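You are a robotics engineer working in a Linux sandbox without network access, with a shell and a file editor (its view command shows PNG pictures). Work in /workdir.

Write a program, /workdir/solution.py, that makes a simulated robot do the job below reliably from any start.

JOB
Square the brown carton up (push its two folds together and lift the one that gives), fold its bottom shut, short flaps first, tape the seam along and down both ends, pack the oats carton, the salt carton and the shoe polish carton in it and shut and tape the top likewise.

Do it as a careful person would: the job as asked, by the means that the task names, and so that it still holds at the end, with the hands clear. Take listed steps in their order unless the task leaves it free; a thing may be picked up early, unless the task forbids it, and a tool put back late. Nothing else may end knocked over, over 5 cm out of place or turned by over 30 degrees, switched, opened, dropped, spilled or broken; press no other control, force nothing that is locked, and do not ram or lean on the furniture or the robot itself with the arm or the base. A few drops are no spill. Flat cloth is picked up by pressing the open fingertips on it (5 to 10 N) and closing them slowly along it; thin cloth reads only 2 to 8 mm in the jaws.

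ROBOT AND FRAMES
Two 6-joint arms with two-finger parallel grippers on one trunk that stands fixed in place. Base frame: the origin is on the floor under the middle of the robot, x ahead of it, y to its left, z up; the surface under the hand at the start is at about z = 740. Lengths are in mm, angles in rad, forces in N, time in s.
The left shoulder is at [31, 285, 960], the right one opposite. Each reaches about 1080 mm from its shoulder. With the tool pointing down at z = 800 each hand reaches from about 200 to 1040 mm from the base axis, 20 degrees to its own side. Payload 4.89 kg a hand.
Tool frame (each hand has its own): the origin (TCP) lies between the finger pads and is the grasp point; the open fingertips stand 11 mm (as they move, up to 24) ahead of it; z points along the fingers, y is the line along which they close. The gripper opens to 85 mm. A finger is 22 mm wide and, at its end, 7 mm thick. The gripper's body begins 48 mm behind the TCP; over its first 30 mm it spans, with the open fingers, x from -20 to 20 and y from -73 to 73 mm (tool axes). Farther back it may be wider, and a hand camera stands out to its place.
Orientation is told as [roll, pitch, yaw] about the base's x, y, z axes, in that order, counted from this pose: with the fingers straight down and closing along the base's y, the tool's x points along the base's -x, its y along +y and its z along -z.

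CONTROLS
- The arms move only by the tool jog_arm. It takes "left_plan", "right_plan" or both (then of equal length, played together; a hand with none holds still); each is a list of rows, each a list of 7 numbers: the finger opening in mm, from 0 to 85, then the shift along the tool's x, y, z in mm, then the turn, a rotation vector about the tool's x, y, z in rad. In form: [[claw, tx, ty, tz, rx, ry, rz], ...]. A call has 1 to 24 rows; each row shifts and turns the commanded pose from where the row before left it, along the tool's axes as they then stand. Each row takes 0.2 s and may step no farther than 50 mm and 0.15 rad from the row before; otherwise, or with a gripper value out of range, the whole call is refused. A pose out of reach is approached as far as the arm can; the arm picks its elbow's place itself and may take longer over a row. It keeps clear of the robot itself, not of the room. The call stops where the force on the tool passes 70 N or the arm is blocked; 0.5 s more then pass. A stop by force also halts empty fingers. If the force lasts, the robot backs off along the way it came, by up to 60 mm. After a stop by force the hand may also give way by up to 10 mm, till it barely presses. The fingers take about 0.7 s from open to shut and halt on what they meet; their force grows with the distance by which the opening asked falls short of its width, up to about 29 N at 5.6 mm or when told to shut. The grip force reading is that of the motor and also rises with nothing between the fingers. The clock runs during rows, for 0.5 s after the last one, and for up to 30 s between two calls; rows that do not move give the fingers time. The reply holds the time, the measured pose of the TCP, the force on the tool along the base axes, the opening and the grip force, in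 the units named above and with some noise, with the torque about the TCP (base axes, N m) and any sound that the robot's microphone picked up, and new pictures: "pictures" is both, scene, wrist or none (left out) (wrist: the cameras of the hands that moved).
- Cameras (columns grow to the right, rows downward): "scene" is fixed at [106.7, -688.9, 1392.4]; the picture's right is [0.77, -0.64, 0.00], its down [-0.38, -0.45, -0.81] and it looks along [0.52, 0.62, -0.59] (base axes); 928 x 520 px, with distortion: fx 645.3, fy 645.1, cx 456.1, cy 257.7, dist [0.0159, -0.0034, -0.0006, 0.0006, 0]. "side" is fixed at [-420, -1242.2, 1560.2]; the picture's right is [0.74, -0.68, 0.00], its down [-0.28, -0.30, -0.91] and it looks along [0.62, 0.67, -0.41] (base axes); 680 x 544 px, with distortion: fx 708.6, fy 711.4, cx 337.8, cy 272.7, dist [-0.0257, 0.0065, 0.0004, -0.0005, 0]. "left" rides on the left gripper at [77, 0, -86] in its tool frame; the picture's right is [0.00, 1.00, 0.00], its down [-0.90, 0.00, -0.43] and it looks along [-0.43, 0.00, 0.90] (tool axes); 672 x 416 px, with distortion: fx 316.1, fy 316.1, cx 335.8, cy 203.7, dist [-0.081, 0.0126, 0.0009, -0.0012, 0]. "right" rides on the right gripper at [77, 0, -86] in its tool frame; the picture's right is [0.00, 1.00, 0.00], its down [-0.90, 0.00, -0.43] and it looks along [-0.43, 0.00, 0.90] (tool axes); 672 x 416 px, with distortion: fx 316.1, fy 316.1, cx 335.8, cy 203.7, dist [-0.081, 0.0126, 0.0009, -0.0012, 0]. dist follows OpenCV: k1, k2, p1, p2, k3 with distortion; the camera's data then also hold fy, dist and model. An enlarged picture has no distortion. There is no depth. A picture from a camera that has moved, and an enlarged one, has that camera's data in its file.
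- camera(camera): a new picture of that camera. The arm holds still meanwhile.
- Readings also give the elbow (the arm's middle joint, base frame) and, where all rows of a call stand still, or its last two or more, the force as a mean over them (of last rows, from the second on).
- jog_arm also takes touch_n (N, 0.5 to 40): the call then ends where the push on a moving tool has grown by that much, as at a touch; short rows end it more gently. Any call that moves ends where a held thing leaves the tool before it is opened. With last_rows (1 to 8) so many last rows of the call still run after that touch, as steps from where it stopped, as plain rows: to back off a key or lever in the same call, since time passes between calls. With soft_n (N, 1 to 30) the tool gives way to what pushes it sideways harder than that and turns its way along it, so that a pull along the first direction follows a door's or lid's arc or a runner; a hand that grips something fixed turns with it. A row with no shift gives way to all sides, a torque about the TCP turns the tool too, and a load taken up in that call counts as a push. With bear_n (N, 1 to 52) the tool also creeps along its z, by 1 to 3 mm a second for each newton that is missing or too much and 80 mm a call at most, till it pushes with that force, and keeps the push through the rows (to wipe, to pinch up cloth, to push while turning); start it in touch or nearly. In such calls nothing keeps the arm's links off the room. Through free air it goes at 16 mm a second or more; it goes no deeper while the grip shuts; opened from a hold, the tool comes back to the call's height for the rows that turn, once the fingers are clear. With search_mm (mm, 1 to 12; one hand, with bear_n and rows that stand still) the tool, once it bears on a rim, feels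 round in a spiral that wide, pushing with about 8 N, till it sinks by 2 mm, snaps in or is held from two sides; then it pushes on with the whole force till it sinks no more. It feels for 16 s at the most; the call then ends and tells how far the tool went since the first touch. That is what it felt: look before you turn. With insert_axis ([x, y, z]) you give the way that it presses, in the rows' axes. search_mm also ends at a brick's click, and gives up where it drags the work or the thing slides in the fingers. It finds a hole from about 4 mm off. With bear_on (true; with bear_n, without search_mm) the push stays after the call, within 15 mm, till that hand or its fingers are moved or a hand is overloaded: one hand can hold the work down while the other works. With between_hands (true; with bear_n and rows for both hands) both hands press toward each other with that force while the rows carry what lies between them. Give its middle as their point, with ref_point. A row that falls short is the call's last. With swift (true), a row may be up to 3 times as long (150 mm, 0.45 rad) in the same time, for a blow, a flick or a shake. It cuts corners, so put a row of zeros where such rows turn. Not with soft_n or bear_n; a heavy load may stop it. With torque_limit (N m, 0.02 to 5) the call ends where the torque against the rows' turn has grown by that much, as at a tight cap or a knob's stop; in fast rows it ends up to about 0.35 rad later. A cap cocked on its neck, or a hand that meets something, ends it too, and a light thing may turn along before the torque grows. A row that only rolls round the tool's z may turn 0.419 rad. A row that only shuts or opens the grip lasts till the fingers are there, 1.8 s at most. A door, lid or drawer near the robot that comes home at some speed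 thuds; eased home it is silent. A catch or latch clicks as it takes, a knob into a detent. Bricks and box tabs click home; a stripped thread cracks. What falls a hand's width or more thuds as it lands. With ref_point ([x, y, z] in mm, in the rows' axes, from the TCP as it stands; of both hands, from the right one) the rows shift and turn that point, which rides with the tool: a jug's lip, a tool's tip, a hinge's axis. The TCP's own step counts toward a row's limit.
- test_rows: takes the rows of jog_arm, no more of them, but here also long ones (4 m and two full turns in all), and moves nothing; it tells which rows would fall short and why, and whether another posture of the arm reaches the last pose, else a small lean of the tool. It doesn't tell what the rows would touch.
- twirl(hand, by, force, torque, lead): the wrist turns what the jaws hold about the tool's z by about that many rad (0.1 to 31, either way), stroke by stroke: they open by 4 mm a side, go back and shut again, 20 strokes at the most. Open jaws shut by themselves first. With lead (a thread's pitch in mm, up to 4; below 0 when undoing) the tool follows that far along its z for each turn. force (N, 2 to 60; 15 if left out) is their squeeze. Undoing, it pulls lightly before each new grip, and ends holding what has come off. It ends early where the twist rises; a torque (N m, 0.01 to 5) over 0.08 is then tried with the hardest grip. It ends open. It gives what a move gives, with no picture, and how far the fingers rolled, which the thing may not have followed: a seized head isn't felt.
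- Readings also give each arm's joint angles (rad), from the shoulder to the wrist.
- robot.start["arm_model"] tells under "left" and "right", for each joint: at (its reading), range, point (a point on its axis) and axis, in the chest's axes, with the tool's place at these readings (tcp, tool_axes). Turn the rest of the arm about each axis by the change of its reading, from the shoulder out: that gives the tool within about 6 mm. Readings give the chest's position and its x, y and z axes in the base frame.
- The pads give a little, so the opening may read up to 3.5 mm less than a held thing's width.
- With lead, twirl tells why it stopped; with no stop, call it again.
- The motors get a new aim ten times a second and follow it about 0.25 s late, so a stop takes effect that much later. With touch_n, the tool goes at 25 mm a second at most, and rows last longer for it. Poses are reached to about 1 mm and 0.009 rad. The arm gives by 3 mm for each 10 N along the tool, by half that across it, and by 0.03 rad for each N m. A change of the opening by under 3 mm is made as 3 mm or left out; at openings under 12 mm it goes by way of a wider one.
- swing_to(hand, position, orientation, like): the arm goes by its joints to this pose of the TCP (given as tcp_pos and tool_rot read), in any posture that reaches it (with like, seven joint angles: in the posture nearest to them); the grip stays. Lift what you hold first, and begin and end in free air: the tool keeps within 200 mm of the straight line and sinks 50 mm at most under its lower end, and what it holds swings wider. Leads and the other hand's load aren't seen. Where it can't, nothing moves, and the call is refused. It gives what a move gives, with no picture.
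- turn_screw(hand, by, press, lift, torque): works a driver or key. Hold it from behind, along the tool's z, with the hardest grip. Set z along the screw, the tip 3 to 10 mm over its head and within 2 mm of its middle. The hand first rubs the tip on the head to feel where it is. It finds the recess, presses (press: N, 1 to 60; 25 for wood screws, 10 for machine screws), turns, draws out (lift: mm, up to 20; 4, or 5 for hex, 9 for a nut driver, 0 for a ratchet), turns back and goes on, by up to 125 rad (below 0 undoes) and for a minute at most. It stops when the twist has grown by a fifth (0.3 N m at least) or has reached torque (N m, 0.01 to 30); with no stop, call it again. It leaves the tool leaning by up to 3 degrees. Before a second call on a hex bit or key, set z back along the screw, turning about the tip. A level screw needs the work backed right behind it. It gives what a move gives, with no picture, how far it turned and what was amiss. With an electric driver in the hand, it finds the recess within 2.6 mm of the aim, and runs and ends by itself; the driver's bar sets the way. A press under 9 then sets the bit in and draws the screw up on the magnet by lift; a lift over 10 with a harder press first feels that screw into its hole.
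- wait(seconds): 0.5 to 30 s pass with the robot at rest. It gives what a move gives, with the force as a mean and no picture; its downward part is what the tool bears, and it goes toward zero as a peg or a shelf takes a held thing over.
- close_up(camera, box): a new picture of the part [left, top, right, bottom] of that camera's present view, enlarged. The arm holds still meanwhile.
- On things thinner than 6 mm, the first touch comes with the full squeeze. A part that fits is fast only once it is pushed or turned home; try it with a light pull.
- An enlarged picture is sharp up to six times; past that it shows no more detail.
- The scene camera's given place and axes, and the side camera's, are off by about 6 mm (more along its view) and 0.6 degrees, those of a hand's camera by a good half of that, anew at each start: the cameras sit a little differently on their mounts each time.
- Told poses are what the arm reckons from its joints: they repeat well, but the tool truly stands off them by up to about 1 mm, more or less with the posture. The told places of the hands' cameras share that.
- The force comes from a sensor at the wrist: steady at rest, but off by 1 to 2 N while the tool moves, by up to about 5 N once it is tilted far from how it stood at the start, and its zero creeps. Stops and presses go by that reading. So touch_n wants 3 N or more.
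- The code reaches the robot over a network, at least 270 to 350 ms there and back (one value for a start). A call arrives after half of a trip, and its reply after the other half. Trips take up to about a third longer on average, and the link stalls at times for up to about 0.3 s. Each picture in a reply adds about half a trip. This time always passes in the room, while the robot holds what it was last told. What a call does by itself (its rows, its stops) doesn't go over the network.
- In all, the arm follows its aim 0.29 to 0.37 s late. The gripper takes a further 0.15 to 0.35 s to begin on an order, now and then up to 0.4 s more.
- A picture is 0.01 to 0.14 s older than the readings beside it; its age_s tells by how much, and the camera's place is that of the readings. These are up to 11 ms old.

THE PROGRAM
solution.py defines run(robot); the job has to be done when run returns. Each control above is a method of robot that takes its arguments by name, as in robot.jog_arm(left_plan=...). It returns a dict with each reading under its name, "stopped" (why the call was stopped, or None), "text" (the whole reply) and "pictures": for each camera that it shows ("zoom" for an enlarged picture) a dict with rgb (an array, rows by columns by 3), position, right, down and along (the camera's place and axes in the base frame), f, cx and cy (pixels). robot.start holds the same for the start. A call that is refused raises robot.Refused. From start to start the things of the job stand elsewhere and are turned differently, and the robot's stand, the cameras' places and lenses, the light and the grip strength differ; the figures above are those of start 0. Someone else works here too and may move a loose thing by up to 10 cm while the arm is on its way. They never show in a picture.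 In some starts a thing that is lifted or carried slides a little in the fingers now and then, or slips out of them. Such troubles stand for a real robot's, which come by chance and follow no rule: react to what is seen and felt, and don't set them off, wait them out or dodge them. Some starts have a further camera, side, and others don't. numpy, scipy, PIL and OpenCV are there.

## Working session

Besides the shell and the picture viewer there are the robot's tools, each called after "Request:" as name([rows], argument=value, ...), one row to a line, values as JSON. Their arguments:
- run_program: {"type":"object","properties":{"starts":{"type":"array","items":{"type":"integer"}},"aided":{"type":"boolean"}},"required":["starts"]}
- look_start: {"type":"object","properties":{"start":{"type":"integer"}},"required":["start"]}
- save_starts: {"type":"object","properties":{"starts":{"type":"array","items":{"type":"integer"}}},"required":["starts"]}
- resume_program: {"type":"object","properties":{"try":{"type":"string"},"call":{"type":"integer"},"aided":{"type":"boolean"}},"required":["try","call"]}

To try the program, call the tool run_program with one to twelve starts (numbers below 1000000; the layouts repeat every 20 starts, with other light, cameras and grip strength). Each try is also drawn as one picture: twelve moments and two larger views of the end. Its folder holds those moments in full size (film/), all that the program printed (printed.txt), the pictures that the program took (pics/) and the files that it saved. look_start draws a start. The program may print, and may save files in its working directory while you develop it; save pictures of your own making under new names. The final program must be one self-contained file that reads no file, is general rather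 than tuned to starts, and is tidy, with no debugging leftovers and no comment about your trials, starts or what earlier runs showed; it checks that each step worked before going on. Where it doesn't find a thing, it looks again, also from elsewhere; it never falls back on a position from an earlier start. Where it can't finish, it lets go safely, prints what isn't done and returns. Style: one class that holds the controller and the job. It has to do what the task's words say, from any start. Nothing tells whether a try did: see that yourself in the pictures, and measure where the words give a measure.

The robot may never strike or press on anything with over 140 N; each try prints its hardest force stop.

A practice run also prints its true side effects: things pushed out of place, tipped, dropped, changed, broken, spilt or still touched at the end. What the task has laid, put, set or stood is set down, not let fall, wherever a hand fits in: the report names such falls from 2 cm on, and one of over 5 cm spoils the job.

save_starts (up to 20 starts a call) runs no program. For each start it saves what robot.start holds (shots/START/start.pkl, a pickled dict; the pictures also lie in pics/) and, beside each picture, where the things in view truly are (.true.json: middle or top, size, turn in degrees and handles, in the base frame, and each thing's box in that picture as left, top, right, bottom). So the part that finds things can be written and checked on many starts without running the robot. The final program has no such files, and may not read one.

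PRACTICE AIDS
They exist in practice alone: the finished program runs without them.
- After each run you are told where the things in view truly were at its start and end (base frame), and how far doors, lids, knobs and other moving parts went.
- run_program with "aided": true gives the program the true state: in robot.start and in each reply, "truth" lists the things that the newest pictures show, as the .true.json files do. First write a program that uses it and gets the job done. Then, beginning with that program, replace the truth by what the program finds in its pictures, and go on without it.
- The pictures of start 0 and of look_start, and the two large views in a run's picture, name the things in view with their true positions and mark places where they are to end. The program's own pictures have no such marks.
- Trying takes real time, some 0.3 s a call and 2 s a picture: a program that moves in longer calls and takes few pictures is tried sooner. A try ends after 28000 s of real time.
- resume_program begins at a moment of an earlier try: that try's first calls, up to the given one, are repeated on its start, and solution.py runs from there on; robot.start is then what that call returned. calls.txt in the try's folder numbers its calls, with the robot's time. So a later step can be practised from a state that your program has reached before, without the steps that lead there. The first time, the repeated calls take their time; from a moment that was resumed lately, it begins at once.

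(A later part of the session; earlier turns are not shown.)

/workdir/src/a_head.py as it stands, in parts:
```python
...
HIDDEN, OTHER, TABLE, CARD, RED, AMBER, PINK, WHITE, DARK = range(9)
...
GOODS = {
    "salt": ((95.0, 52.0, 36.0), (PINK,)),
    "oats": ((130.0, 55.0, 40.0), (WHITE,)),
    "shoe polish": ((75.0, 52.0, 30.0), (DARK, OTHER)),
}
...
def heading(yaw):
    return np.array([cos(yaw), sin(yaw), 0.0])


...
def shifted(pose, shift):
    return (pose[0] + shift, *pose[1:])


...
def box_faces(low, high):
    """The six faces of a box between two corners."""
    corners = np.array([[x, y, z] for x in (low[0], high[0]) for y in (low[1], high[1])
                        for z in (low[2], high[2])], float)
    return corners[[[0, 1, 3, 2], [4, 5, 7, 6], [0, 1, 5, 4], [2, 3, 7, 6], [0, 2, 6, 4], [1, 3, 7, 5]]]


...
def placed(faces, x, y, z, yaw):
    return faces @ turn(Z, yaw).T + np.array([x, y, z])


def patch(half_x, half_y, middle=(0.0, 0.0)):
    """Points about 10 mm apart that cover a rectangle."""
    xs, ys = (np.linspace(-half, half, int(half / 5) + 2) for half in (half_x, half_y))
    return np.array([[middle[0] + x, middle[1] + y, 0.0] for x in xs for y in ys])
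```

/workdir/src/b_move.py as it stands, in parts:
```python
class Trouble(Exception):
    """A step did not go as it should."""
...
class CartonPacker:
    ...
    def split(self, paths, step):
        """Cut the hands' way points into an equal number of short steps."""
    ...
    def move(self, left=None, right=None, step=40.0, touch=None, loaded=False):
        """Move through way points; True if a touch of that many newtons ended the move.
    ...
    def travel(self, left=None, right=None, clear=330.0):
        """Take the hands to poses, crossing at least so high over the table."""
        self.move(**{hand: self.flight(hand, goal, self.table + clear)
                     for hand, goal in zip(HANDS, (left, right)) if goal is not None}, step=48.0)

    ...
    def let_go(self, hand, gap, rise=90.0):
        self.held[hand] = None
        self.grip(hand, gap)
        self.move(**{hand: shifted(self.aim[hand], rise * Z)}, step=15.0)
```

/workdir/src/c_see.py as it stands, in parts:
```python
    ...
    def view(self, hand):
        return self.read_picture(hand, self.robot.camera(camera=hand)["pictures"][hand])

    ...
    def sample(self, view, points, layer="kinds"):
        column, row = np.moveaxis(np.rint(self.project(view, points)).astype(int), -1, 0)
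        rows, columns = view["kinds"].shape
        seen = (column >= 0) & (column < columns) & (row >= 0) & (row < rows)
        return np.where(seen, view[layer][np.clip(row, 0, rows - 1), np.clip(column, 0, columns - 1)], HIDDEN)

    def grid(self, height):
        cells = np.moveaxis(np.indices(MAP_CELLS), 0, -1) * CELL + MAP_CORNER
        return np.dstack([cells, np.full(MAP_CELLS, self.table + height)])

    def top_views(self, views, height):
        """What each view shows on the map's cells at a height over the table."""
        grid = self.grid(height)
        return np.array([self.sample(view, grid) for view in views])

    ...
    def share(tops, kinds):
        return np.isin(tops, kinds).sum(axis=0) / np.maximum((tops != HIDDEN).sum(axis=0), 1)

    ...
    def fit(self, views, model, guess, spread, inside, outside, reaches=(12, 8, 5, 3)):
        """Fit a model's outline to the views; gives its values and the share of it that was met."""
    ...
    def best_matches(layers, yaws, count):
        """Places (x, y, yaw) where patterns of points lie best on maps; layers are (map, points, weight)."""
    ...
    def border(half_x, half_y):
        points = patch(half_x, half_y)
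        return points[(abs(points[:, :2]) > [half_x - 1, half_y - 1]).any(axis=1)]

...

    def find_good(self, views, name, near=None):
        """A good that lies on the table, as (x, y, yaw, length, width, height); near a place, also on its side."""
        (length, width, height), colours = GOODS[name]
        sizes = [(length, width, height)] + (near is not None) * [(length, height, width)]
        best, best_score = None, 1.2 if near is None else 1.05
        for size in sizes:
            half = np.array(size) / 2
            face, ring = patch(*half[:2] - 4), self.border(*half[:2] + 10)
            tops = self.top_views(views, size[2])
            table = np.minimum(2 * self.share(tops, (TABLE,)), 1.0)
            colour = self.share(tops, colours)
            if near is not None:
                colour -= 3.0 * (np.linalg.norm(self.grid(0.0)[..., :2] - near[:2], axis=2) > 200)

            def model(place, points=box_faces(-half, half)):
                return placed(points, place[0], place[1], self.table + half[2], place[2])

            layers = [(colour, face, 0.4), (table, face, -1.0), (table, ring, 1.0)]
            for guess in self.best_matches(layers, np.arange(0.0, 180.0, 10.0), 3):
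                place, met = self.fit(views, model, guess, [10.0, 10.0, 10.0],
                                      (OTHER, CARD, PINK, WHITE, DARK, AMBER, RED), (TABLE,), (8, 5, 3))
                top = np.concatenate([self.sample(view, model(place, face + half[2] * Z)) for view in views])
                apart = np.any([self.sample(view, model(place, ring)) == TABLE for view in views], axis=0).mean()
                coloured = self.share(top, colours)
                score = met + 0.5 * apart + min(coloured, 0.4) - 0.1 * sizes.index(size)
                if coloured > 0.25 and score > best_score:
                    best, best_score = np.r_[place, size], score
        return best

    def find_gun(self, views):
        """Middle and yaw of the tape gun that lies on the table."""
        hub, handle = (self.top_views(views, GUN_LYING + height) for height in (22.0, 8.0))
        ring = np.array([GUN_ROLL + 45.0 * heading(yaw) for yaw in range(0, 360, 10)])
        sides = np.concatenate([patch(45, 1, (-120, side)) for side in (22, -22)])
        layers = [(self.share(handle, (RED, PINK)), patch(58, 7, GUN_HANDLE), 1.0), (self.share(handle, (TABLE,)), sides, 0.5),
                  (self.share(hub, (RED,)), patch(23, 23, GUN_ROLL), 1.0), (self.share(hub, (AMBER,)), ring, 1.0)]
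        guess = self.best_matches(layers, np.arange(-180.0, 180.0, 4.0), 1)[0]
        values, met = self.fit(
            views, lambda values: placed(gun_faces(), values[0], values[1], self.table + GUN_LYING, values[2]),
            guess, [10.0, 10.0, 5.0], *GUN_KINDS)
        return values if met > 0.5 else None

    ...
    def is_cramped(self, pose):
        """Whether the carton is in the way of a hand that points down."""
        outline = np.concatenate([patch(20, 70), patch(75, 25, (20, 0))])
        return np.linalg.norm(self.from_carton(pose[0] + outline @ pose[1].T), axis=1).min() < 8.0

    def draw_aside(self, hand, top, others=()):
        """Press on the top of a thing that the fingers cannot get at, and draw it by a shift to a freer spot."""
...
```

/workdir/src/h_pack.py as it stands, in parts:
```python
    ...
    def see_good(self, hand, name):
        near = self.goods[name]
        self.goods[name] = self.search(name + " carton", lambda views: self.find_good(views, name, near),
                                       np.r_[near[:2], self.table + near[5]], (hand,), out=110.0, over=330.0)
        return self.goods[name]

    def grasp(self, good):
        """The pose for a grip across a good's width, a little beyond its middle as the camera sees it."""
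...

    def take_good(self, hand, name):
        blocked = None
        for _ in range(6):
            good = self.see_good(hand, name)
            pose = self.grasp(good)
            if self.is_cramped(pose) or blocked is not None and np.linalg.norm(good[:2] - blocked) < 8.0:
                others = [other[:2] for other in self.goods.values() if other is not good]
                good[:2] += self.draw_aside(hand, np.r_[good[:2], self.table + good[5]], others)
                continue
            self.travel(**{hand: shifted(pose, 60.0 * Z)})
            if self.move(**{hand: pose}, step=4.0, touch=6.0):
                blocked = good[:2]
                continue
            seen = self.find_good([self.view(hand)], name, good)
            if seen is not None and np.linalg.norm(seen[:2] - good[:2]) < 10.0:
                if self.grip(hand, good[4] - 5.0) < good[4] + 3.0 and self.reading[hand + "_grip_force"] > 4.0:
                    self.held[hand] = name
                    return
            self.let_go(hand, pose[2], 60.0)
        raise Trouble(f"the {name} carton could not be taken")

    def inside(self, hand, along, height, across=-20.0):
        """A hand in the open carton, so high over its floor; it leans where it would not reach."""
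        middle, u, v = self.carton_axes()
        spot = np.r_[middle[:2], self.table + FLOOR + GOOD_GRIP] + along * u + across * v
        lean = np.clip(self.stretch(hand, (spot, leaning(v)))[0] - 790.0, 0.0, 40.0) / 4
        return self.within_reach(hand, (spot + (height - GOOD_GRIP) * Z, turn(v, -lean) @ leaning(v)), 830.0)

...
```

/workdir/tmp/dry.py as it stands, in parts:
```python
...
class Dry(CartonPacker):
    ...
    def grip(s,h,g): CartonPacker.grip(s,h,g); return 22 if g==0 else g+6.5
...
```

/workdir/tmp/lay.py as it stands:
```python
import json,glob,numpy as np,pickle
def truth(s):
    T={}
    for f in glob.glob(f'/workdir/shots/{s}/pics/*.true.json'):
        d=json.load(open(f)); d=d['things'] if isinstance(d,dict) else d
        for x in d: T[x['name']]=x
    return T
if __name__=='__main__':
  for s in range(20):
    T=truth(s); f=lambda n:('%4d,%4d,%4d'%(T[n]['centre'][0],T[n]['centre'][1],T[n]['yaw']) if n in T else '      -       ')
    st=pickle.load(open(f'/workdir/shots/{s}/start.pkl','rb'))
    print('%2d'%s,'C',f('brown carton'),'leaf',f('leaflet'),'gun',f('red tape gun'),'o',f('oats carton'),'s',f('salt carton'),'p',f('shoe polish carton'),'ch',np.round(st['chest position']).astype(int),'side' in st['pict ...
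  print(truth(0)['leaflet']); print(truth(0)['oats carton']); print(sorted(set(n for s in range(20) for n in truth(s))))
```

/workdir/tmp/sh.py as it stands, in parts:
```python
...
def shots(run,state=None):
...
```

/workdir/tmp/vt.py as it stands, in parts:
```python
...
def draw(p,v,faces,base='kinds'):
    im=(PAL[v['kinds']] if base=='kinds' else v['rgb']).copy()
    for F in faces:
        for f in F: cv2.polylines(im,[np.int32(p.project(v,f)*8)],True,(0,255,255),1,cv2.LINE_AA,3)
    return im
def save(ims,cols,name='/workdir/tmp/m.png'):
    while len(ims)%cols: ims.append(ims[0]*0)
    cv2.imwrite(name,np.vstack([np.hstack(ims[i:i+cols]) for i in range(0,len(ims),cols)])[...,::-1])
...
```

```bash
cd /workdir; cat src/f_gun.py src/g_tape.py; cat dev.py t.py mv.sh endpics.sh tmp/sh.py
```

```text
    # ------------------------------------------------------------------ the tape gun

    def gun_pose(self, point, axes, at):
        """The right hand's pose that gives the held gun these axes, with one point of it at a place."""
        origin, held = self.gun_in_hand
        tool = axes @ held.T
        return at - tool @ (origin + held @ point), tool

    def gun_over(self, place, pitch, clear):
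        """The held gun over a place (x, y, yaw), nose down by a pitch and so clear of the table."""
        axes = turn(Z, place[2]) @ turn(Y, pitch)
        return self.gun_pose(np.zeros(3), axes, np.r_[place[:2], self.table + clear - (GUN_HULL @ axes[2]).min()])

    def gun_is_firm(self):
        """Measure how the gun sits in the hand, and tell whether it has kept its place in the fingers."""
        view, (position, tool) = self.view("right"), self.pose("right")

        def holding(slide, sink, droop, aside=0.0, skew=0.0):
            axes = GUN_HELD @ turn(Y, droop) @ turn(Z, skew)
            return GUN_HELD @ [slide, aside, sink] - axes @ GUN_GRIP, axes

        def model(values):
            origin, axes = holding(*values)
            return position + (origin + gun_faces() @ axes.T) @ tool.T

        for slide in (0.0, 30.0, -25.0, 60.0, 85.0):
            values, met = self.fit([view], model, [slide, 0.0, 0.0, 0.0, 0.0], [8.0, 5.0, 8.0, 1.0, 2.0],
                                   *GUN_KINDS, (30, 18, 10, 5, 3))
            if met > 0.6:
                break
        self.gun_in_hand = holding(*values[:3]) if met > 0.6 else holding(75.0, 0.0, 0.0)
        return met > 0.6 and np.all(abs(values[:3]) < [20.0, 9.0, 8.0])

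    def see_gun(self):
        """Find the gun, and tell how it rests."""
        def find(views):
            place = self.find_gun(views)
            if place is not None:
                return place, UPRIGHT
            return self.find_fallen_gun(views) if len(views) > 1 else None

        self.gun, rest = self.search("tape gun", find, np.r_[self.gun[:2], self.table + GUN_LYING],
                                     ("right",), out=200.0, over=340.0)
        return rest

    def grip_gun(self):
        """Come down on the gun where it was seen and shut the fingers on its handle."""
        if not self.move(right=self.gun_over(self.gun, 0.0, 0.0), step=4.0, touch=6.0):
            if 17.0 < self.grip("right", 0.0) < 29.0:
                self.held["right"] = "tape gun"
        return self.held["right"] is not None

    def take_gun(self):
        """Grip the gun by its handle, from behind, so that it does not droop."""
        for _ in range(4):
            if self.see_gun() != UPRIGHT:
                continue
            self.gun_home, self.gun_in_hand = self.gun, (-GUN_HELD @ GUN_GRIP, GUN_HELD)
            self.travel(right=(*self.gun_over(self.gun, 0.0, 70.0), 60.0))
            if self.grip_gun() and self.gun_is_firm():
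                return
            self.let_go("right", 60.0)
        raise Trouble("the tape gun could not be taken")

    def turning_place(self):
        """The freest spot of the table by the carton's far end."""
        middle, u, v = self.carton_axes()
        spots = self.grid(0.0).reshape(-1, 3)
        away = np.linalg.norm((spots - middle - 220.0 * u + 220.0 * v)[:, :2], axis=1)
        return spots[np.argmax(np.minimum(self.room_at(spots), 175.0) - 0.4 * away), :2]

    def gun_way(self):
        """Way points from the gun's place to the carton's far end, with the gun's nose kept low."""
        start = np.r_[self.turning_place(), wrap(self.gun_home[2], GUN_YAW)]
        end = np.r_[start[:2], wrap(self.carton["yaw"] - 90.0, GUN_YAW)]
        stations = ([(self.gun_home, 0.0), (self.gun_home, 8.0), (start, 8.0)]
                    + [(spot, 20.0) for spot in np.linspace(start, end, 15)]
                    + [(end, pitch) for pitch in (35.0, 50.0, 70.0, 90.0)])
        return [self.gun_over(spot, pitch, 18.0) for spot, pitch in stations]

    def put_gun_back(self):
        self.move(right=self.gun_way()[::-1], step=30.0)
        self.move(right=self.gun_over(self.gun_home, 0.0, -6.0), step=1.5, touch=4.0)
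        self.let_go("right", 60.0)

    def draw_gun(self, rest):
        """Draw a fallen gun by its handle: an upright one to its place, any other to the free spot to right it."""
        axes, height, yaw = GUN_RESTS[rest]
        grip = GUN_DRAWN * axes[:, 0] + (height - GUN_LYING) * Z
        back = 180.0 * (yaw > 180.0)
        tool = leaning(heading(back))
        self.gun_in_hand = -tool.T @ [grip[0], 0.0, max(grip[2], 0.0)], tool.T
        hover = *self.gun_over(self.gun, 0.0, 60.0), 55.0
        if self.is_cramped(hover):
            roll = placed(axes @ GUN_ROLL, self.gun[0], self.gun[1], self.table + height, self.gun[2])
            self.draw_aside("right", np.r_[roll[:2], 2.0 * roll[2] - self.table])
            return
        self.travel(right=hover)
        if not self.grip_gun():
            return
        start, end = (np.r_[self.turning_place(), wrap(yaw, GUN_YAW + back)] for yaw in (self.gun[2], yaw))
        way = [self.gun, *np.linspace(start, end, 15), self.gun_home if rest == UPRIGHT else end]
        self.gun = way[-1]
        self.move(right=[self.gun_over(spot, 12.0, 2.0) for spot in way] + [self.gun_over(self.gun, 0.0, 2.0)],
                  step=25.0, loaded=True)
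        if rest == FLIPPED:
            self.vault_gun()
        elif rest != UPRIGHT:
            self.tip_gun(-turn(Z, yaw) @ axes[:, 2])

    def vault_gun(self):
        """Turn the gun over its nose; the table then swings it through between the fingers."""
        def vaulting(pitch, clear):
            place = self.gun - min(0.8 * pitch, GUN_NOSE * (1.0 + cos(pitch))) * heading(self.gun[2])
            return self.gun_over(place, pitch, clear)[0], self.gun_over(place, min(pitch, 110, 250 - pitch), clear)[1]

        self.let_go("right", 45.0, 0.0)
        tool = leaning(X, -35.0)
        self.gun_in_hand = -GUN_TAIL * tool[0], tool.T
        if self.grip_gun():
            self.move(right=[vaulting(pitch, 8.0) for pitch in range(10, 111, 20)]
                      + [vaulting(pitch, 1.0) for pitch in range(110, 181, 10)], step=25.0, loaded=True)

    def tip_gun(self, towards):
        """Tip the gun from its edge so far that it settles on its side."""
        position, tool = self.aim["right"]
        edge = np.r_[position[:2], self.table + 2.0] + GUN_LYING * towards
        tips = [turn(np.cross(Z, towards), angle) for angle in (20, 40, 55)]
        self.move(right=[(edge + tip @ (position - edge), tip @ tool) for tip in tips], step=20.0, loaded=True)

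    def recover_gun(self):
        """Find the gun that fell from the hand, and bring it back to its place."""
        for _ in range(8):
            position, tool = self.pose("right")
            self.gun = position + tool @ self.gun_in_hand[0]
            self.let_go("right", 60.0)
            rest = self.see_gun()
            off = self.gun - self.gun_home
            if rest == UPRIGHT and np.hypot(*off[:2]) < 30.0 and abs(wrap(off[2])) < 12.0:
                return
            with suppress(Slipped):
                self.draw_gun(rest)
        raise Trouble("the tape gun fell and could not be laid back")

    # ------------------------------------------------------------------ taping

    def roller_at(self, along, height, tilt):
        """The roller over the seam line, by the carton's top; the tilt leans the handle to the near end."""
        middle, u, v = self.carton_axes()
        nose = sin(tilt) * u - cos(tilt) * Z
        axes = np.column_stack([nose, np.cross(-v, nose), -v])
        return self.gun_pose(GUN_ROLLER, axes, middle + along * u + (SHUT + height) * Z)

    def press(self, hand, pose, direction, free, wanted, give, depth=0.0):
        """Press on the carton with the wanted force; gives the depth for pose(depth) that does it."""
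        for _ in range(10):
            self.move(**{hand: pose(depth)}, step=3.0, loaded=True)
            lack = wanted + (self.steady_force(hand) - free) @ direction
            if abs(lack) < 0.15 * wanted:
                return depth
            depth += give * lack
        raise Trouble("the carton is not where it was seen")

    def on_flaps(self, height):
        """The left hand's open fingers over both long flaps."""
        middle, u, _ = self.carton_axes()
        return tip_at(middle - 75.0 * u + (SHUT + height) * Z, leaning(-u, 25.0), 85.0, x=11)

    def hold_flaps(self):
        self.see_carton(self.carton["flaps"], (8.0,) * 4, ("left",))
        self.travel(left=self.on_flaps(70.0))
        free = self.steady_force("left")
        self.move(left=self.on_flaps(0.0), step=5.0, loaded=True)
        self.press("left", lambda depth: self.on_flaps(-depth), -Z, free, 18.0, 0.6, 10.0)

    def leave_flaps(self):
        above = shifted(self.aim["left"], 80.0 * Z)
        self.move(left=[above, shifted(above, 150.0 * Y + 40.0 * Z)], step=20.0)

    def lay_tape(self):
        """Tape up the far end, along the seam and down the near end, while the left hand holds the carton."""
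        middle, u, v = self.carton_axes()
        wall = HALF_LENGTH + 12.5

        def on_top(height):
            return tip_at(middle - 20.0 * u + 70.0 * v + (SHUT + height) * Z,
                          leaning(turn(Z, 30.0) @ v, 25.0), 0.0, x=11)

        def roll(*stations):
            self.move(right=[self.roller_at(*station) for station in stations], step=5.0, loaded=True)
            if self.reading["right_finger_gap"] > 26.0:
                raise Trouble("the roller has caught on the carton")

        self.move(right=self.roller_at(wall + 12.0, -52.0, -35.0), step=20.0)
        free = self.steady_force("right")
        far = wall - self.press("right", lambda depth: self.roller_at(wall - depth, -52.0, -35.0), -u, free, 6.5, 1.1)
        roll((far, -12, -35), (far + 10, -10, -35), (far + 10, 6, -30), (far + 2, 19, -20), (104, 19, -20))
        free = self.steady_force("right")
        top = 12.5 - self.press("right", lambda depth: self.roller_at(104.0, 12.5 - depth, -20.0), -Z, free, 9.0, 0.55)
        roll((40, top, -20))
        self.carton["flaps"] = (90.0,) * 4
        self.move(left=[self.on_flaps(30.0), shifted(on_top(40.0), -50.0 * u + 20.0 * v), on_top(12.0)], step=25.0)
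        self.press("left", lambda depth: on_top(-depth), -Z, self.steady_force("left"), 18.0, 0.3, 4.0)
        roll((-102, top, -20))
        roll((-106, top + 9, -20), (-130, top + 9, 10), (-142, top - 2, 45), (-144, -12, 65))
        free = self.steady_force("right")
        near = self.press("right", lambda depth: self.roller_at(depth - wall, -12.0, 65.0), u, free, 6.5, 0.8) - wall
        roll((near, -52, 65))
        self.heard = ""
        for tilt in (45, 38, 33, 28, 23):
            if "snap" not in self.heard:
                roll((near - 2, -52, tilt))

    def lift_gun_off(self):
        """Back the roller away from the carton, and bring it along the seam to the far end."""
        middle, u, _ = self.carton_axes()
        (position, tool), (origin, held) = self.aim["right"], self.gun_in_hand
        roller = position + tool @ (origin + held @ GUN_ROLLER) - middle - SHUT * Z
        out = 50.0 * np.sign(roller @ u) * (roller[2] < 0.0)
        self.move(right=shifted(self.aim["right"], out * u + 7.0 * Z), step=8.0)
        self.move(right=shifted(self.aim["right"], (38.0 - roller[2]) * Z), step=20.0)
        self.gun_is_firm()
        self.move(right=[self.roller_at(along, 45.0, -20.0) for along in (max(roller @ u, -100.0), 190.0)], step=30.0)

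    def tape_lies(self):
        """Whether tape shows on both sides of the seam's whole length, and down both ends."""
        middle, u, v = self.carton_axes()
        views = self.look(left=looking(middle - 330.0 * u + 260.0 * Z, middle - 100.0 * u),
                          right=looking(middle + 300.0 * u - 80.0 * v + 300.0 * Z, middle + 100.0 * u))
        seen = self.find_carton(views, self.carton, self.carton["flaps"], (3.0,) * 4)
        if seen is None:
            return False
        self.carton = seen
        middle, u, v = self.carton_axes()

        def taped(view, spots):
            def warmth(aside):
                return self.sample(view, spots + aside * v, "red") - self.sample(view, spots + aside * v, "blue")

            return (warmth(10.0) - warmth(50.0) > 0.15) & (warmth(-10.0) - warmth(-50.0) > 0.15)

        seam = middle + SHUT * Z + np.outer(np.linspace(-110.0, 110.0, 23), u)
        end = middle + np.outer(SHUT - np.linspace(15.0, 45.0, 5), Z)
        return (np.any([taped(view, seam) for view in views], axis=0).all()
                and all(taped(view, end + side * HALF_LENGTH * u).all() for view, side in zip(views, (-1, 1))))

    def tape(self):
        for _ in range(8):
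            self.hold_flaps()
            self.take_gun()
            try:
                self.move(right=self.gun_way() + [self.roller_at(HALF_LENGTH + 45.0, -52.0, -35.0)], step=30.0)
                if self.gun_is_firm():
                    with suppress(Trouble):
                        self.lay_tape()
                    self.lift_gun_off()
                self.put_gun_back()
                self.leave_flaps()
            except Slipped:
                self.leave_flaps()
                self.recover_gun()
            if self.tape_lies():
                return
        raise Trouble("the tape does not lie along the seam and down both ends")


import pickle
TRUTH=False
np.set_printoptions(precision=1,suppress=True,linewidth=220)
def tsum(r):
    t=r.get('truth') or []
    if isinstance(t,dict): t=t['things']
    T={x['name']:x for x in t}; o=''
    P=lambda n:np.array(T['brown carton'+n]['centre'],float)
    for a,b in((' left wall',' right wall'),('',' back wall')):
        if 'brown carton'+a in T and 'brown carton'+b in T: o+='c%s '%((P(a)+P(b))/2); break
    if 'brown carton' in T: o+='y%s t%s '%(T['brown carton']['yaw'],T['brown carton']['tilt'])
    for n in sorted(T):
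        if n.startswith('brown carton ') and 'now' in T[n] and abs(T[n]['now'])>1.5: o+=''.join(x[0] for x in n.split()[2:4])+'=%.0f '%T[n]['now']
    return o,T
LOG=[]
def _ti(s,*a):
    import inspect
    Exception.__init__(s,*a); print('[%d %s: %s]'%(LOG[0].n,'<'.join([x.function for x in inspect.stack()[1:5] if x.function not in('move','run')][:2]),str(a[0])[:90]),end=' ')
Trouble.__init__=Slipped.__init__=_ti
class Spy:
    """robot wrapper: counts calls, logs moves to a file"""
    def __init__(s,r): s.r=r; s.Refused=r.Refused; LOG.append(s); s.start=r.start; s.n=0; s.f=open('moves.txt','w'); s.truth={}; s.was={}
    def __getattr__(s,k):
        def f(**a):
            o=getattr(s.r,k)(**a); s.n+=1; s.last=o
            import inspect; st=[x.function for x in inspect.stack()[1:6] if x.function not in('move','flanking','run','<listcomp>','<dictcomp>','work','steady_force')]
            t='%d %s %s'%(s.n,k[:3],'<'.join(st[:2]))
            if k=='jog_arm':
                for h in HANDS:
                    if h+'_plan' in a: t+=' | %s%s F%s g%.0f/%.0f'%(h[0],np.array(o[h+'_tcp_pos']).round().astype(int),np.array(o[h+'_ft_force']),o[h+'_finger_gap'],o[h+'_grip_force'])
                if o['stopped']: t+=' STOP '+o['stopped'][11:58]
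                if TRUTH: t+=' '+tsum(o)[0]
                t+=''.join(' %s=%s'%(x,o[x]) for x in o if 'sound' in x or 'hear' in x)
            elif k=='wait': t+=' mean l%s r%s %s'%(np.array(o['left_ft_force']),np.array(o['right_ft_force']),o.get('heard',''))
            else: x,T=tsum(o); s.truth.update(T); t+=' '+x
            for n,x in tsum(o)[1].items():
                if n in('oats carton','salt carton','shoe polish carton','red tape gun'):
                    q=np.r_[x['centre'],x['yaw'],x.get('tilt',0)]
                    if n not in s.was or abs(q-s.was[n]).max()>2.5: t+=' @%s%s'%(n[:4],q.round().astype(int)); s.was[n]=q
            s.f.write(t+'\n'); s.f.flush(); return o
        return f
class Dev(CartonPacker):
    def view(s,h):
        r=s.robot.camera(camera=h); s.shots.append((h,r['pictures'][h],{k:v for k,v in s.reading.items() if k not in('pictures','truth')},r.get('truth'),s.robot.n))
        return s.read_picture(h,r['pictures'][h])
    def fit(s,*a):
        r=CartonPacker.fit(s,*a); s.met=r[1]; return r
    def see_carton(s,*a,**k):
        CartonPacker.see_carton(s,*a,**k); c=s.carton
        print(s.robot.n,'see',c['stance'],c['middle'],'y%.1f sh%.0f'%(c['yaw'],c['shear']),c['flaps'],'met %.2f'%s.met,'|',tsum({'truth':list(s.robot.truth.values())})[0],file=s.robot.f)
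    def tape_lies(s):
        r=CartonPacker.tape_lies(s); print('' if r else '[%d no tape] '%s.robot.n,end=''); return r
    def gun_is_firm(s):
        r=CartonPacker.gun_is_firm(s); print('' if r else '[%d not firm met %.2f] '%(s.robot.n,s.met),end=''); return r
    def draw_gun(s,r): print('[%d draw_gun %d]'%(s.robot.n,r),end=' '); CartonPacker.draw_gun(s,r)
    def draw_aside(s,*a): print('[%d aside]'%s.robot.n,end=' '); return CartonPacker.draw_aside(s,*a)
def ends(p):
    m,u,v=p.carton_axes()
    p.look(left=looking(m-330*u+260*Z,m-100*u),right=looking(m+300*u-80*v+300*Z,m+100*u))
KEEP=lambda p:{k:v for k,v in p.__dict__.items() if k not in('robot','reading','shots')}
def run(robot):
    p=Dev(Spy(robot)); p.shots=[]
    if RESUME:
        p.__dict__.update(pickle.load(open(RESUME,'rb'))); p.robot.n=p.n
    try:
        for i,name in enumerate(STEPS):
            name(p) if callable(name) else getattr(p,name)()
            p.n=p.robot.n; print(p.n,end='; '); pickle.dump(KEEP(p),open('state%d.pkl'%p.n,'wb'))
    except (Trouble,Slipped) as e:
        import traceback; print('FAILED',[x.name for x in traceback.extract_tb(e.__traceback__)][1:])
    finally: pickle.dump(p.shots,open('shots.pkl','wb'))
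RESUME=None; TRUTH=True
STEPS=['survey','square','stand_bottom_up','fold_flaps','tape','stand_upright','pack','fold_flaps','tape']
#!/bin/bash
# mv.sh RUN FROM TO [full]
awk -v a=$2 -v b=$3 '$1>=a && $1<=b' runs/$1/moves.txt | grep -v ' cam ' | sed -E 's/ t[0-9]+ / /; s/[blr]w=[0-9]+ //g; s/<(lay_tape|tape|pack_good|pack|fold_flaps|<module>)//; s/ jog//; s/STOP [^:]*: the force on the[a-z ]*/TOUCH /; s/ +/ /g; s/\[ /[/g' | { [ -z "$4" ] && sed -E 's/[a-z][bt]=[-0-9]+ //g' || cat; } | cut -c1-170
#!/bin/bash
python - "$@" <<'P'
import cv2,glob,sys,numpy as np
f=sum([sorted(glob.glob(f'runs/{r}/pics/*.png'))[-2:] for r in sys.argv[1:]],[])
cv2.imwrite('tmp/m.png',np.hstack([cv2.resize(cv2.imread(x)[30:300,210:470],None,fx=1.3,fy=1.3,interpolation=cv2.INTER_CUBIC) for x in f]))
P
"""offline: load shots.pkl of a run + a state pickle"""
import sys; sys.path[:0]=['/workdir/tmp']
from vt import *
def shots(run,state=None):
    D=pickle.load(open(f'/workdir/runs/{run}/shots.pkl','rb'))
    st=pickle.load(open('/workdir/shots/0/start.pkl','rb'))
    p=CartonPacker(Fake(st))
    if state: p.__dict__.update(pickle.load(open('/workdir/runs/'+state,'rb')))
    V={}
    for h,pic,rd,tr,n in D:
        p.reading=rd; v=p.read_picture(h,pic); v['rgb']=pic['rgb']; v['reading']=rd
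        if isinstance(tr,dict): tr=tr['things']
        v['truth']={x['name']:x for x in tr or []}; V[n]=v
    return p,V
```

```bash
cd /workdir; tail -32 runs/047_start128/moves.txt | cut -c1-200; grep -n "^def \|^PAL" tmp/sh.py tmp/vt.py; sed -n 1,200p tmp/vt.py | head -50
```

```text
177 jog take_good<pack_good | l[608 109 766] F[0.5 0.5 0.9] g74/0 c[ 580.5 -250.5  792.5] y-45.0 t90 bb=90 bw=90 fb=90 lb=90 lw=90 
178 cam view<take_good c[ 580.5 -250.5  792.5] y-45.0 t90 bb=90 bw=90 fb=90 lb=90 lw=90 
179 jog grip<let_go | l[607 109 766] F[0.5 0.2 0.7] g74/0 c[ 580.5 -250.5  792.5] y-45.0 t90 bb=90 bw=90 fb=90 lb=90 lw=90 
180 jog let_go<take_good | l[608 109 827] F[0.6 0.3 0.5] g74/0 c[ 580.5 -250.5  792.5] y-45.0 t90 bb=90 bw=90 fb=90 lb=90 lw=90 
181 jog travel<look | l[ 572  132 1029] F[-0.1 -0.5  1. ] g85/0 c[ 581.  -250.5  793. ] y-45.0 t90 bw=90 lb=90 lw=90 rw=90 
182 cam view<look c[ 581.  -250.5  793. ] y-45.0 t90 bw=90 lb=90 lw=90 rw=90 
183 jog travel<take_good | l[608 110 827] F[ 0.2 -0.4  0.9] g74/0 c[ 580.5 -250.5  792.5] y-45.0 t90 bb=90 bw=90 fb=90 lb=90 lw=90 
184 jog take_good<pack_good | l[607 110 766] F[ 0.6 -0.6  1.3] g74/0 c[ 580.5 -250.5  792.5] y-45.0 t90 bb=90 bw=90 fb=90 lb=90 lw=90 
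185 cam view<take_good c[ 580.5 -250.5  792.5] y-45.0 t90 bb=90 bw=90 fb=90 lb=90 lw=90 
186 jog grip<let_go | l[607 110 766] F[ 0.5 -0.9  1.1] g74/0 c[ 580.5 -250.5  792.5] y-45.0 t90 bb=90 bw=90 fb=90 lb=90 lw=90 
187 jog let_go<take_good | l[607 111 826] F[1.1 0.4 0. ] g74/0 c[ 580.5 -250.5  792.5] y-45.0 t90 bb=90 bw=90 fb=90 lb=90 lw=90 
188 jog travel<look | l[ 574  132 1029] F[-0.4  0.   1.3] g85/0 c[ 581.  -250.5  793. ] y-45.0 t90 bw=90 lb=90 lw=90 rw=90 
189 cam view<look c[ 581.  -250.5  793. ] y-45.0 t90 bw=90 lb=90 lw=90 rw=90 
190 jog travel<take_good | l[609 110 826] F[0.3 0.1 1.2] g74/0 c[ 580.5 -250.5  792.5] y-45.0 t90 bb=90 bw=90 fb=90 lb=90 lw=90 
191 jog take_good<pack_good | l[607 110 767] F[0.2 0.2 0.9] g74/0 c[ 580.5 -250.5  792.5] y-45.0 t90 bb=90 bw=90 fb=90 lb=90 lw=90 
192 cam view<take_good c[ 580.5 -250.5  792.5] y-45.0 t90 bb=90 bw=90 fb=90 lb=90 lw=90 
193 jog grip<let_go | l[607 110 767] F[0.2 0.1 0.8] g74/0 c[ 580.5 -250.5  792.5] y-45.0 t90 bb=90 bw=90 fb=90 lb=90 lw=90 
194 jog let_go<take_good | l[607 111 826] F[ 0.2 -0.6  0.8] g74/0 c[ 580.5 -250.5  792.5] y-45.0 t90 bb=90 bw=90 fb=90 lb=90 lw=90 
195 jog travel<look | l[ 573  132 1030] F[1.1 0.2 1.5] g85/0 c[ 581.  -250.5  793. ] y-45.0 t90 bw=90 lb=90 lw=90 rw=90 
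196 cam view<look c[ 581.  -250.5  793. ] y-45.0 t90 bw=90 lb=90 lw=90 rw=90 
197 jog travel<take_good | l[608 111 827] F[-0.3 -0.5  1. ] g74/0 c[ 580.5 -250.5  792.5] y-45.0 t90 bw=90 fb=90 lb=90 lw=90 
198 jog take_good<pack_good | l[608 110 767] F[0.4 0.2 0.6] g74/0 c[ 580.5 -250.5  792.5] y-45.0 t90 bb=90 bw=90 fb=90 lb=90 lw=90 
199 cam view<take_good c[ 580.5 -250.5  792.5] y-45.0 t90 bb=90 bw=90 fb=90 lb=90 lw=90 
200 jog grip<let_go | l[608 110 767] F[ 0.2  0.1 -0.1] g74/0 c[ 580.5 -250.5  792.5] y-45.0 t90 bb=90 bw=90 fb=90 lb=90 lw=90 
201 jog let_go<take_good | l[608 110 827] F[-1.1 -0.6  0.9] g74/0 c[ 580.5 -250.5  792.5] y-45.0 t90 bb=90 bw=90 fb=90 lb=90 lw=90 
202 jog travel<look | l[ 573  131 1028] F[ 0.6 -0.1  1.4] g85/0 c[ 581.  -250.5  793. ] y-45.0 t90 bw=90 lb=90 lw=90 rw=90 
203 cam view<look c[ 581.  -250.5  793. ] y-45.0 t90 bw=90 lb=90 lw=90 rw=90 
204 jog travel<take_good | l[608 111 827] F[ 0.  -0.3  0.6] g74/0 c[ 580.5 -250.5  792.5] y-45.0 t90 bb=90 bw=90 fb=90 lb=90 lw=90 
205 jog take_good<pack_good | l[607 111 767] F[-0.3 -1.3  0.8] g74/0 c[ 580.5 -250.5  792.5] y-45.0 t90 bb=90 bw=90 fb=90 lb=90 lw=90 
206 cam view<take_good c[ 580.5 -250.5  792.5] y-45.0 t90 bb=90 bw=90 fb=90 lb=90 lw=90 
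207 jog grip<let_go | l[607 111 768] F[-0.1 -0.9  0.7] g74/0 c[ 580.5 -250.5  792.5] y-45.0 t90 bb=90 bw=90 fb=90 lb=90 lw=90 
208 jog let_go<take_good | l[607 111 827] F[ 0.3 -0.4 -0.2] g74/0 c[ 580.5 -250.5  792.5] y-45.0 t90 bw=90 fb=90 lb=90 lw=90 
tmp/sh.py:4:def shots(run,state=None):
tmp/vt.py:6:PAL=np.uint8([[60,0,60],[128,128,128],[0,150,0],[150,90,30],[255,0,0],[255,200,0],[255,120,220],[255,255,255],[0,0,0]])
tmp/vt.py:9:def load(f):
tmp/vt.py:13:def draw(p,v,faces,base='kinds'):
tmp/vt.py:18:def save(ims,cols,name='/workdir/tmp/m.png'):
tmp/vt.py:21:def report(p,V,T):
import sys,pickle,time,glob; sys.path[:0]=['/workdir','/workdir/tmp']
import numpy as np, cv2
exec(''.join(open(f).read() for f in sorted(glob.glob('/workdir/src/*.py'))))
from lay import truth
np.set_printoptions(precision=1,suppress=True,linewidth=200)
PAL=np.uint8([[60,0,60],[128,128,128],[0,150,0],[150,90,30],[255,0,0],[255,200,0],[255,120,220],[255,255,255],[0,0,0]])
class Fake:
    def __init__(s,st): s.start=st
def load(f):
    D=pickle.load(open(f,'rb')); p=CartonPacker(Fake(pickle.load(open('/workdir/shots/0/start.pkl','rb')))); V=[]
    for h,pic,rd,tr in D: p.reading=rd; v=p.read_picture(h,pic); v['rgb']=pic['rgb']; v['truth']=tr; V.append(v)
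    return p,V
def draw(p,v,faces,base='kinds'):
    im=(PAL[v['kinds']] if base=='kinds' else v['rgb']).copy()
    for F in faces:
        for f in F: cv2.polylines(im,[np.int32(p.project(v,f)*8)],True,(0,255,255),1,cv2.LINE_AA,3)
    return im
def save(ims,cols,name='/workdir/tmp/m.png'):
    while len(ims)%cols: ims.append(ims[0]*0)
    cv2.imwrite(name,np.vstack([np.hstack(ims[i:i+cols]) for i in range(0,len(ims),cols)])[...,::-1])
def report(p,V,T):
    o=''
    t=T['brown carton']; f=p.find_flat(V); o+='flat %s '%(f if f is None else f-np.r_[np.array(t['centre'][:2])+85*heading(t['yaw'])[:2],t['yaw']])
    for n in GOODS:
        t=T[n+' carton']; g=p.find_good(V,n); o+='%s %s '%(n[:4],g if g is None else np.r_[g[:2]-t['centre'][:2],wrap(g[2]-t['yaw'],0,180)])
    g=p.find_gun(V); t=T.get('red tape gun'); o+='gun %s'%(g-np.r_[t['handles'][0][:2],t['yaw']] if t and g is not None else g)
    return o
if __name__=='__main__':
  for s in (1,3,4,6):
    p,V=load(f'/workdir/runs/026_start{s}/survey.pkl'); T=truth(s); t0=time.time()
    print(s,report(p,V,T)); f=p.find_flat(V,True); print('  mounts',p.mount['left']*[1,1,1,10,10,10],p.mount['right']*[1,1,1,10,10,10]); print(' ',report(p,V,T),'%.1fs'%(time.time()-t0))
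    if s==4:
        g=p.find_gun(V); F=[placed(flat_faces(),f[0],f[1],740,f[2]),placed(gun_faces(),g[0],g[1],769,g[2])]
        save([draw(p,v,F) for v in V],3)
```

```bash
cd /workdir; cat > tmp/x.py <<'E'
from sh import *
ims=[]
for s,c in ((128,162),(130,158),(121,173)):
    run=f'047_start{s}'
    p,V=shots(run,f'{run}/state{c}.pkl')
    ns=[int(l.split()[0]) for l in open(f'/workdir/runs/{run}/moves.txt') if 'cam view<take_good' in l]
    v=V[ns[0]]; t=v['truth'].get('oats carton'); print(s,ns,t and (t['centre'],t['yaw']))
    g=np.r_[t['centre'][:2],t['yaw'],130,55,40]; half=g[3:]/2
    F=[placed(box_faces(-half,half),g[0],g[1],740+20,g[2])]
    ims+=[draw(p,v,F,'rgb'),draw(p,v,F)]
save(ims,2)
E
cd tmp; python x.py
```

```text
128 [171, 178, 185, 192, 199, 206] ([595.0, 112.0, 760.0], 172.0)
130 [167, 174, 181, 188, 195, 202] ([675.0, 183.0, 760.0], -1.0)
121 [182, 207, 214, 241, 248, 255, 262, 269, 276] ([666.0, -10.0, 760.0], 177.0)
```

View /workdir/tmp/m.png

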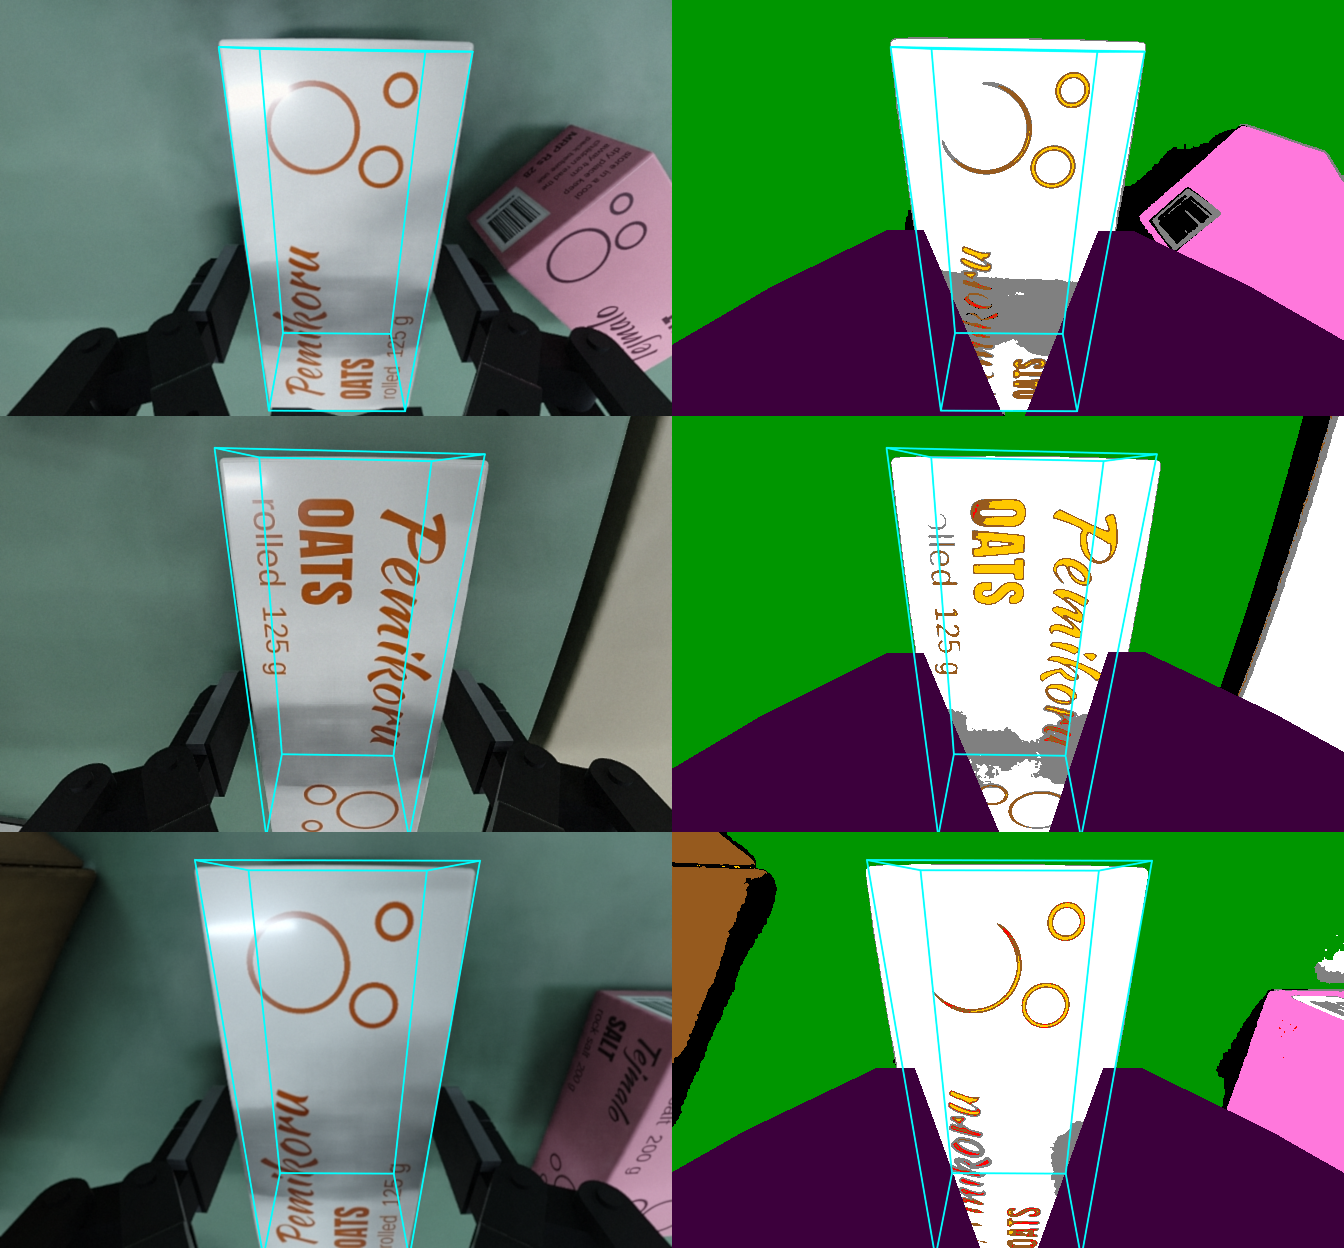

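```bash
cd /workdir; python - <<'E'
import re
s=open('src/c_see.py').read()
old=s[s.index("    def find_good(self"):s.index("    def find_gun(self")]
new='''    def fit_good(self, views, good, reaches):
        """Fit a good's outline, starting from (x, y, yaw, length, width, height)."""
        faces = box_faces(-good[3:] / 2, good[3:] / 2)
        place, met = self.fit(
            views, lambda place: placed(faces, place[0], place[1], self.table + good[5] / 2, place[2]),
            good[:3], [10.0, 10.0, 10.0], (OTHER, CARD, PINK, WHITE, DARK, AMBER, RED), (TABLE,), reaches)
        return np.r_[place, good[3:]], met

    def find_good(self, views, name, near=None):
        """A good that lies on the table, with its size as it lies; near a place, also on its side."""
        (length, width, height), colours = GOODS[name]
        sizes = [(length, width, height)] + (near is not None) * [(length, height, width)]
        best, best_score = None, 1.2 if near is None else 1.05
        for size in sizes:
            half = np.array(size) / 2
            face, ring = patch(*half[:2] - 4), self.border(*half[:2] + 10)
            tops = self.top_views(views, size[2])
            table = np.minimum(2 * self.share(tops, (TABLE,)), 1.0)
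            colour = self.share(tops, colours)
            if near is not None:
                colour -= 3.0 * (np.linalg.norm(self.grid(0.0)[..., :2] - near[:2], axis=2) > 200)
            layers = [(colour, face, 0.4), (table, face, -1.0), (table, ring, 1.0)]
            for guess in self.best_matches(layers, np.arange(0.0, 180.0, 10.0), 3):
                good, met = self.fit_good(views, np.r_[guess, size], (8, 5, 3))
                top, around = (placed(points, good[0], good[1], self.table + level, good[2])
                               for points, level in ((face, size[2]), (ring, half[2])))
                coloured = self.share(np.concatenate([self.sample(view, top) for view in views]), colours)
                apart = np.any([self.sample(view, around) == TABLE for view in views], axis=0).mean()
                score = met + 0.5 * apart + min(coloured, 0.4) - 0.1 * sizes.index(size)
                if coloured > 0.25 and score > best_score:
                    best, best_score = good, score
        return best

'''
open('src/c_see.py','w').write(s.replace(old,new))
s=open('src/h_pack.py').read()
old=s[s.index("    def take_good(self"):s.index("    def inside(self")]
new='''    def is_between_fingers(self, hand, good):
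        seen, met = self.fit_good([self.view(hand)], good, (30, 18, 10, 5))
        return met > 0.3 and np.linalg.norm(seen[:2] - good[:2]) < 10.0

    def take_good(self, hand, name):
        last, blocked = np.zeros(2), False
        for _ in range(6):
            good = self.see_good(hand, name)
            pose, unmoved, last = self.grasp(good), np.linalg.norm(good[:2] - last) < 6.0, good[:2].copy()
            if self.is_cramped(pose) or blocked and unmoved:
                others = [other[:2] for other in self.goods.values() if other is not good]
                good[:2] += self.draw_aside(hand, np.r_[good[:2], self.table + good[5]], others)
                continue
            self.travel(**{hand: shifted(pose, 60.0 * Z)})
            blocked = self.move(**{hand: pose}, step=4.0, touch=6.0)
            if not blocked and (unmoved or self.is_between_fingers(hand, good)):
                if self.grip(hand, good[4] - 5.0) < good[4] + 3.0 and self.reading[hand + "_grip_force"] > 4.0:
                    self.held[hand] = name
                    return
            self.let_go(hand, pose[2], 60.0)
        raise Trouble(f"the {name} carton could not be taken")

'''
open('src/h_pack.py','w').write(s.replace(old,new))
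E
cat > tmp/x.py <<'E'
from sh import *
for s,c in ((120,164),(128,162),(129,164),(130,158),(121,173),(131,165),(132,163),(133,252)):
    run=f'047_start{s}'
    p,V=shots(run,f'{run}/state{c}.pkl')
    ns=[int(l.split()[0]) for l in open(f'/workdir/runs/{run}/moves.txt') if 'cam view<take_good' in l]
    v=V[ns[0]]; t=v['truth'].get('oats carton')
    if t is None: print(s,list(v['truth'])); continue
    o=''
    for d in (0,4,-4,15,-15,30,-30):
        g=np.r_[t['centre'][:2]+d*heading(t['yaw'])[:2],t['yaw'],130,55,40]
        f,m=p.fit_good([v],g,(30,18,10,5)); o+=' %d:%.0f/%.2f'%(d,np.linalg.norm(f[:2]-g[:2]),m)
    print(s,o)
E
cd tmp; python x.py; for s in 121 132; do grep -E "take_good|aside" ../runs/047_start$s/moves.txt | grep -E "STOP|aside|@" | cut -c1-130 | head; done
```

```text
120  0:2/0.87 4:3/0.87 -4:6/0.87 15:31/0.40 -15:19/0.11 30:13/0.40 -30:13/0.12
128  0:2/0.82 4:2/0.82 -4:6/0.88 15:13/0.82 -15:5/0.07 30:0/0.20 -30:0/0.04
129  0:1/1.00 4:4/1.00 -4:4/1.00 15:17/0.40 -15:16/0.14 30:11/0.40 -30:9/0.12
130  0:2/0.94 4:3/1.00 -4:6/1.00 15:3/0.14 -15:4/0.40 30:5/0.11 -30:2/0.40
121  0:1/0.93 4:14/0.40 -4:3/0.93 15:12/0.40 -15:12/0.14 30:2/0.33 -30:5/0.12
131  0:1/0.79 4:3/0.84 -4:5/0.83 15:26/0.14 -15:13/0.24 30:8/0.11 -30:9/0.27
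132  0:1/0.97 4:5/0.97 -4:3/0.97 15:15/0.14 -15:21/0.40 30:18/0.14 -30:15/0.40
133  0:1/0.80 4:4/0.73 -4:5/0.73 15:4/0.14 -15:16/0.73 30:10/0.33 -30:8/0.12
195 jog take_good<pack_good | l[593 195 796] F[-0.9  0.4  1.9] g55/0 STOP row 11 (left hand): the force on the tool chang y-45.0 t
198 jog travel<draw_aside | l[594 179 824] F[-0.1 -0.6  0.8] g0/28 y-45.0 t90 fb=90 lb=90 lw=90 
199 jog draw_aside<draw_aside | l[595 179 802] F[ 0.2 -0.7  1.3] g0/26 STOP row 18 (left hand): the force on the tool chang y-45.0
200 jog draw_aside<draw_aside | l[656 128 802] F[-1.6  1.1  3.9] g0/26 y-45.0 t90 bb=90 fb=90 lb=90 lw=90  @salt[656 126 758  69  
201 jog draw_aside<draw_aside | l[656 128 831] F[ 0.3 -0.1  0.1] g0/28 y-45.0 t90 bb=90 fb=90 lb=90 lw=90 
207 jog grip<take_good | l[658 141 768] F[0.  0.6 0.7] g52/18 y-45.0 t90 bb=90 fb=90 lb=90 lw=90  @salt[653 127 758  69   0]
```

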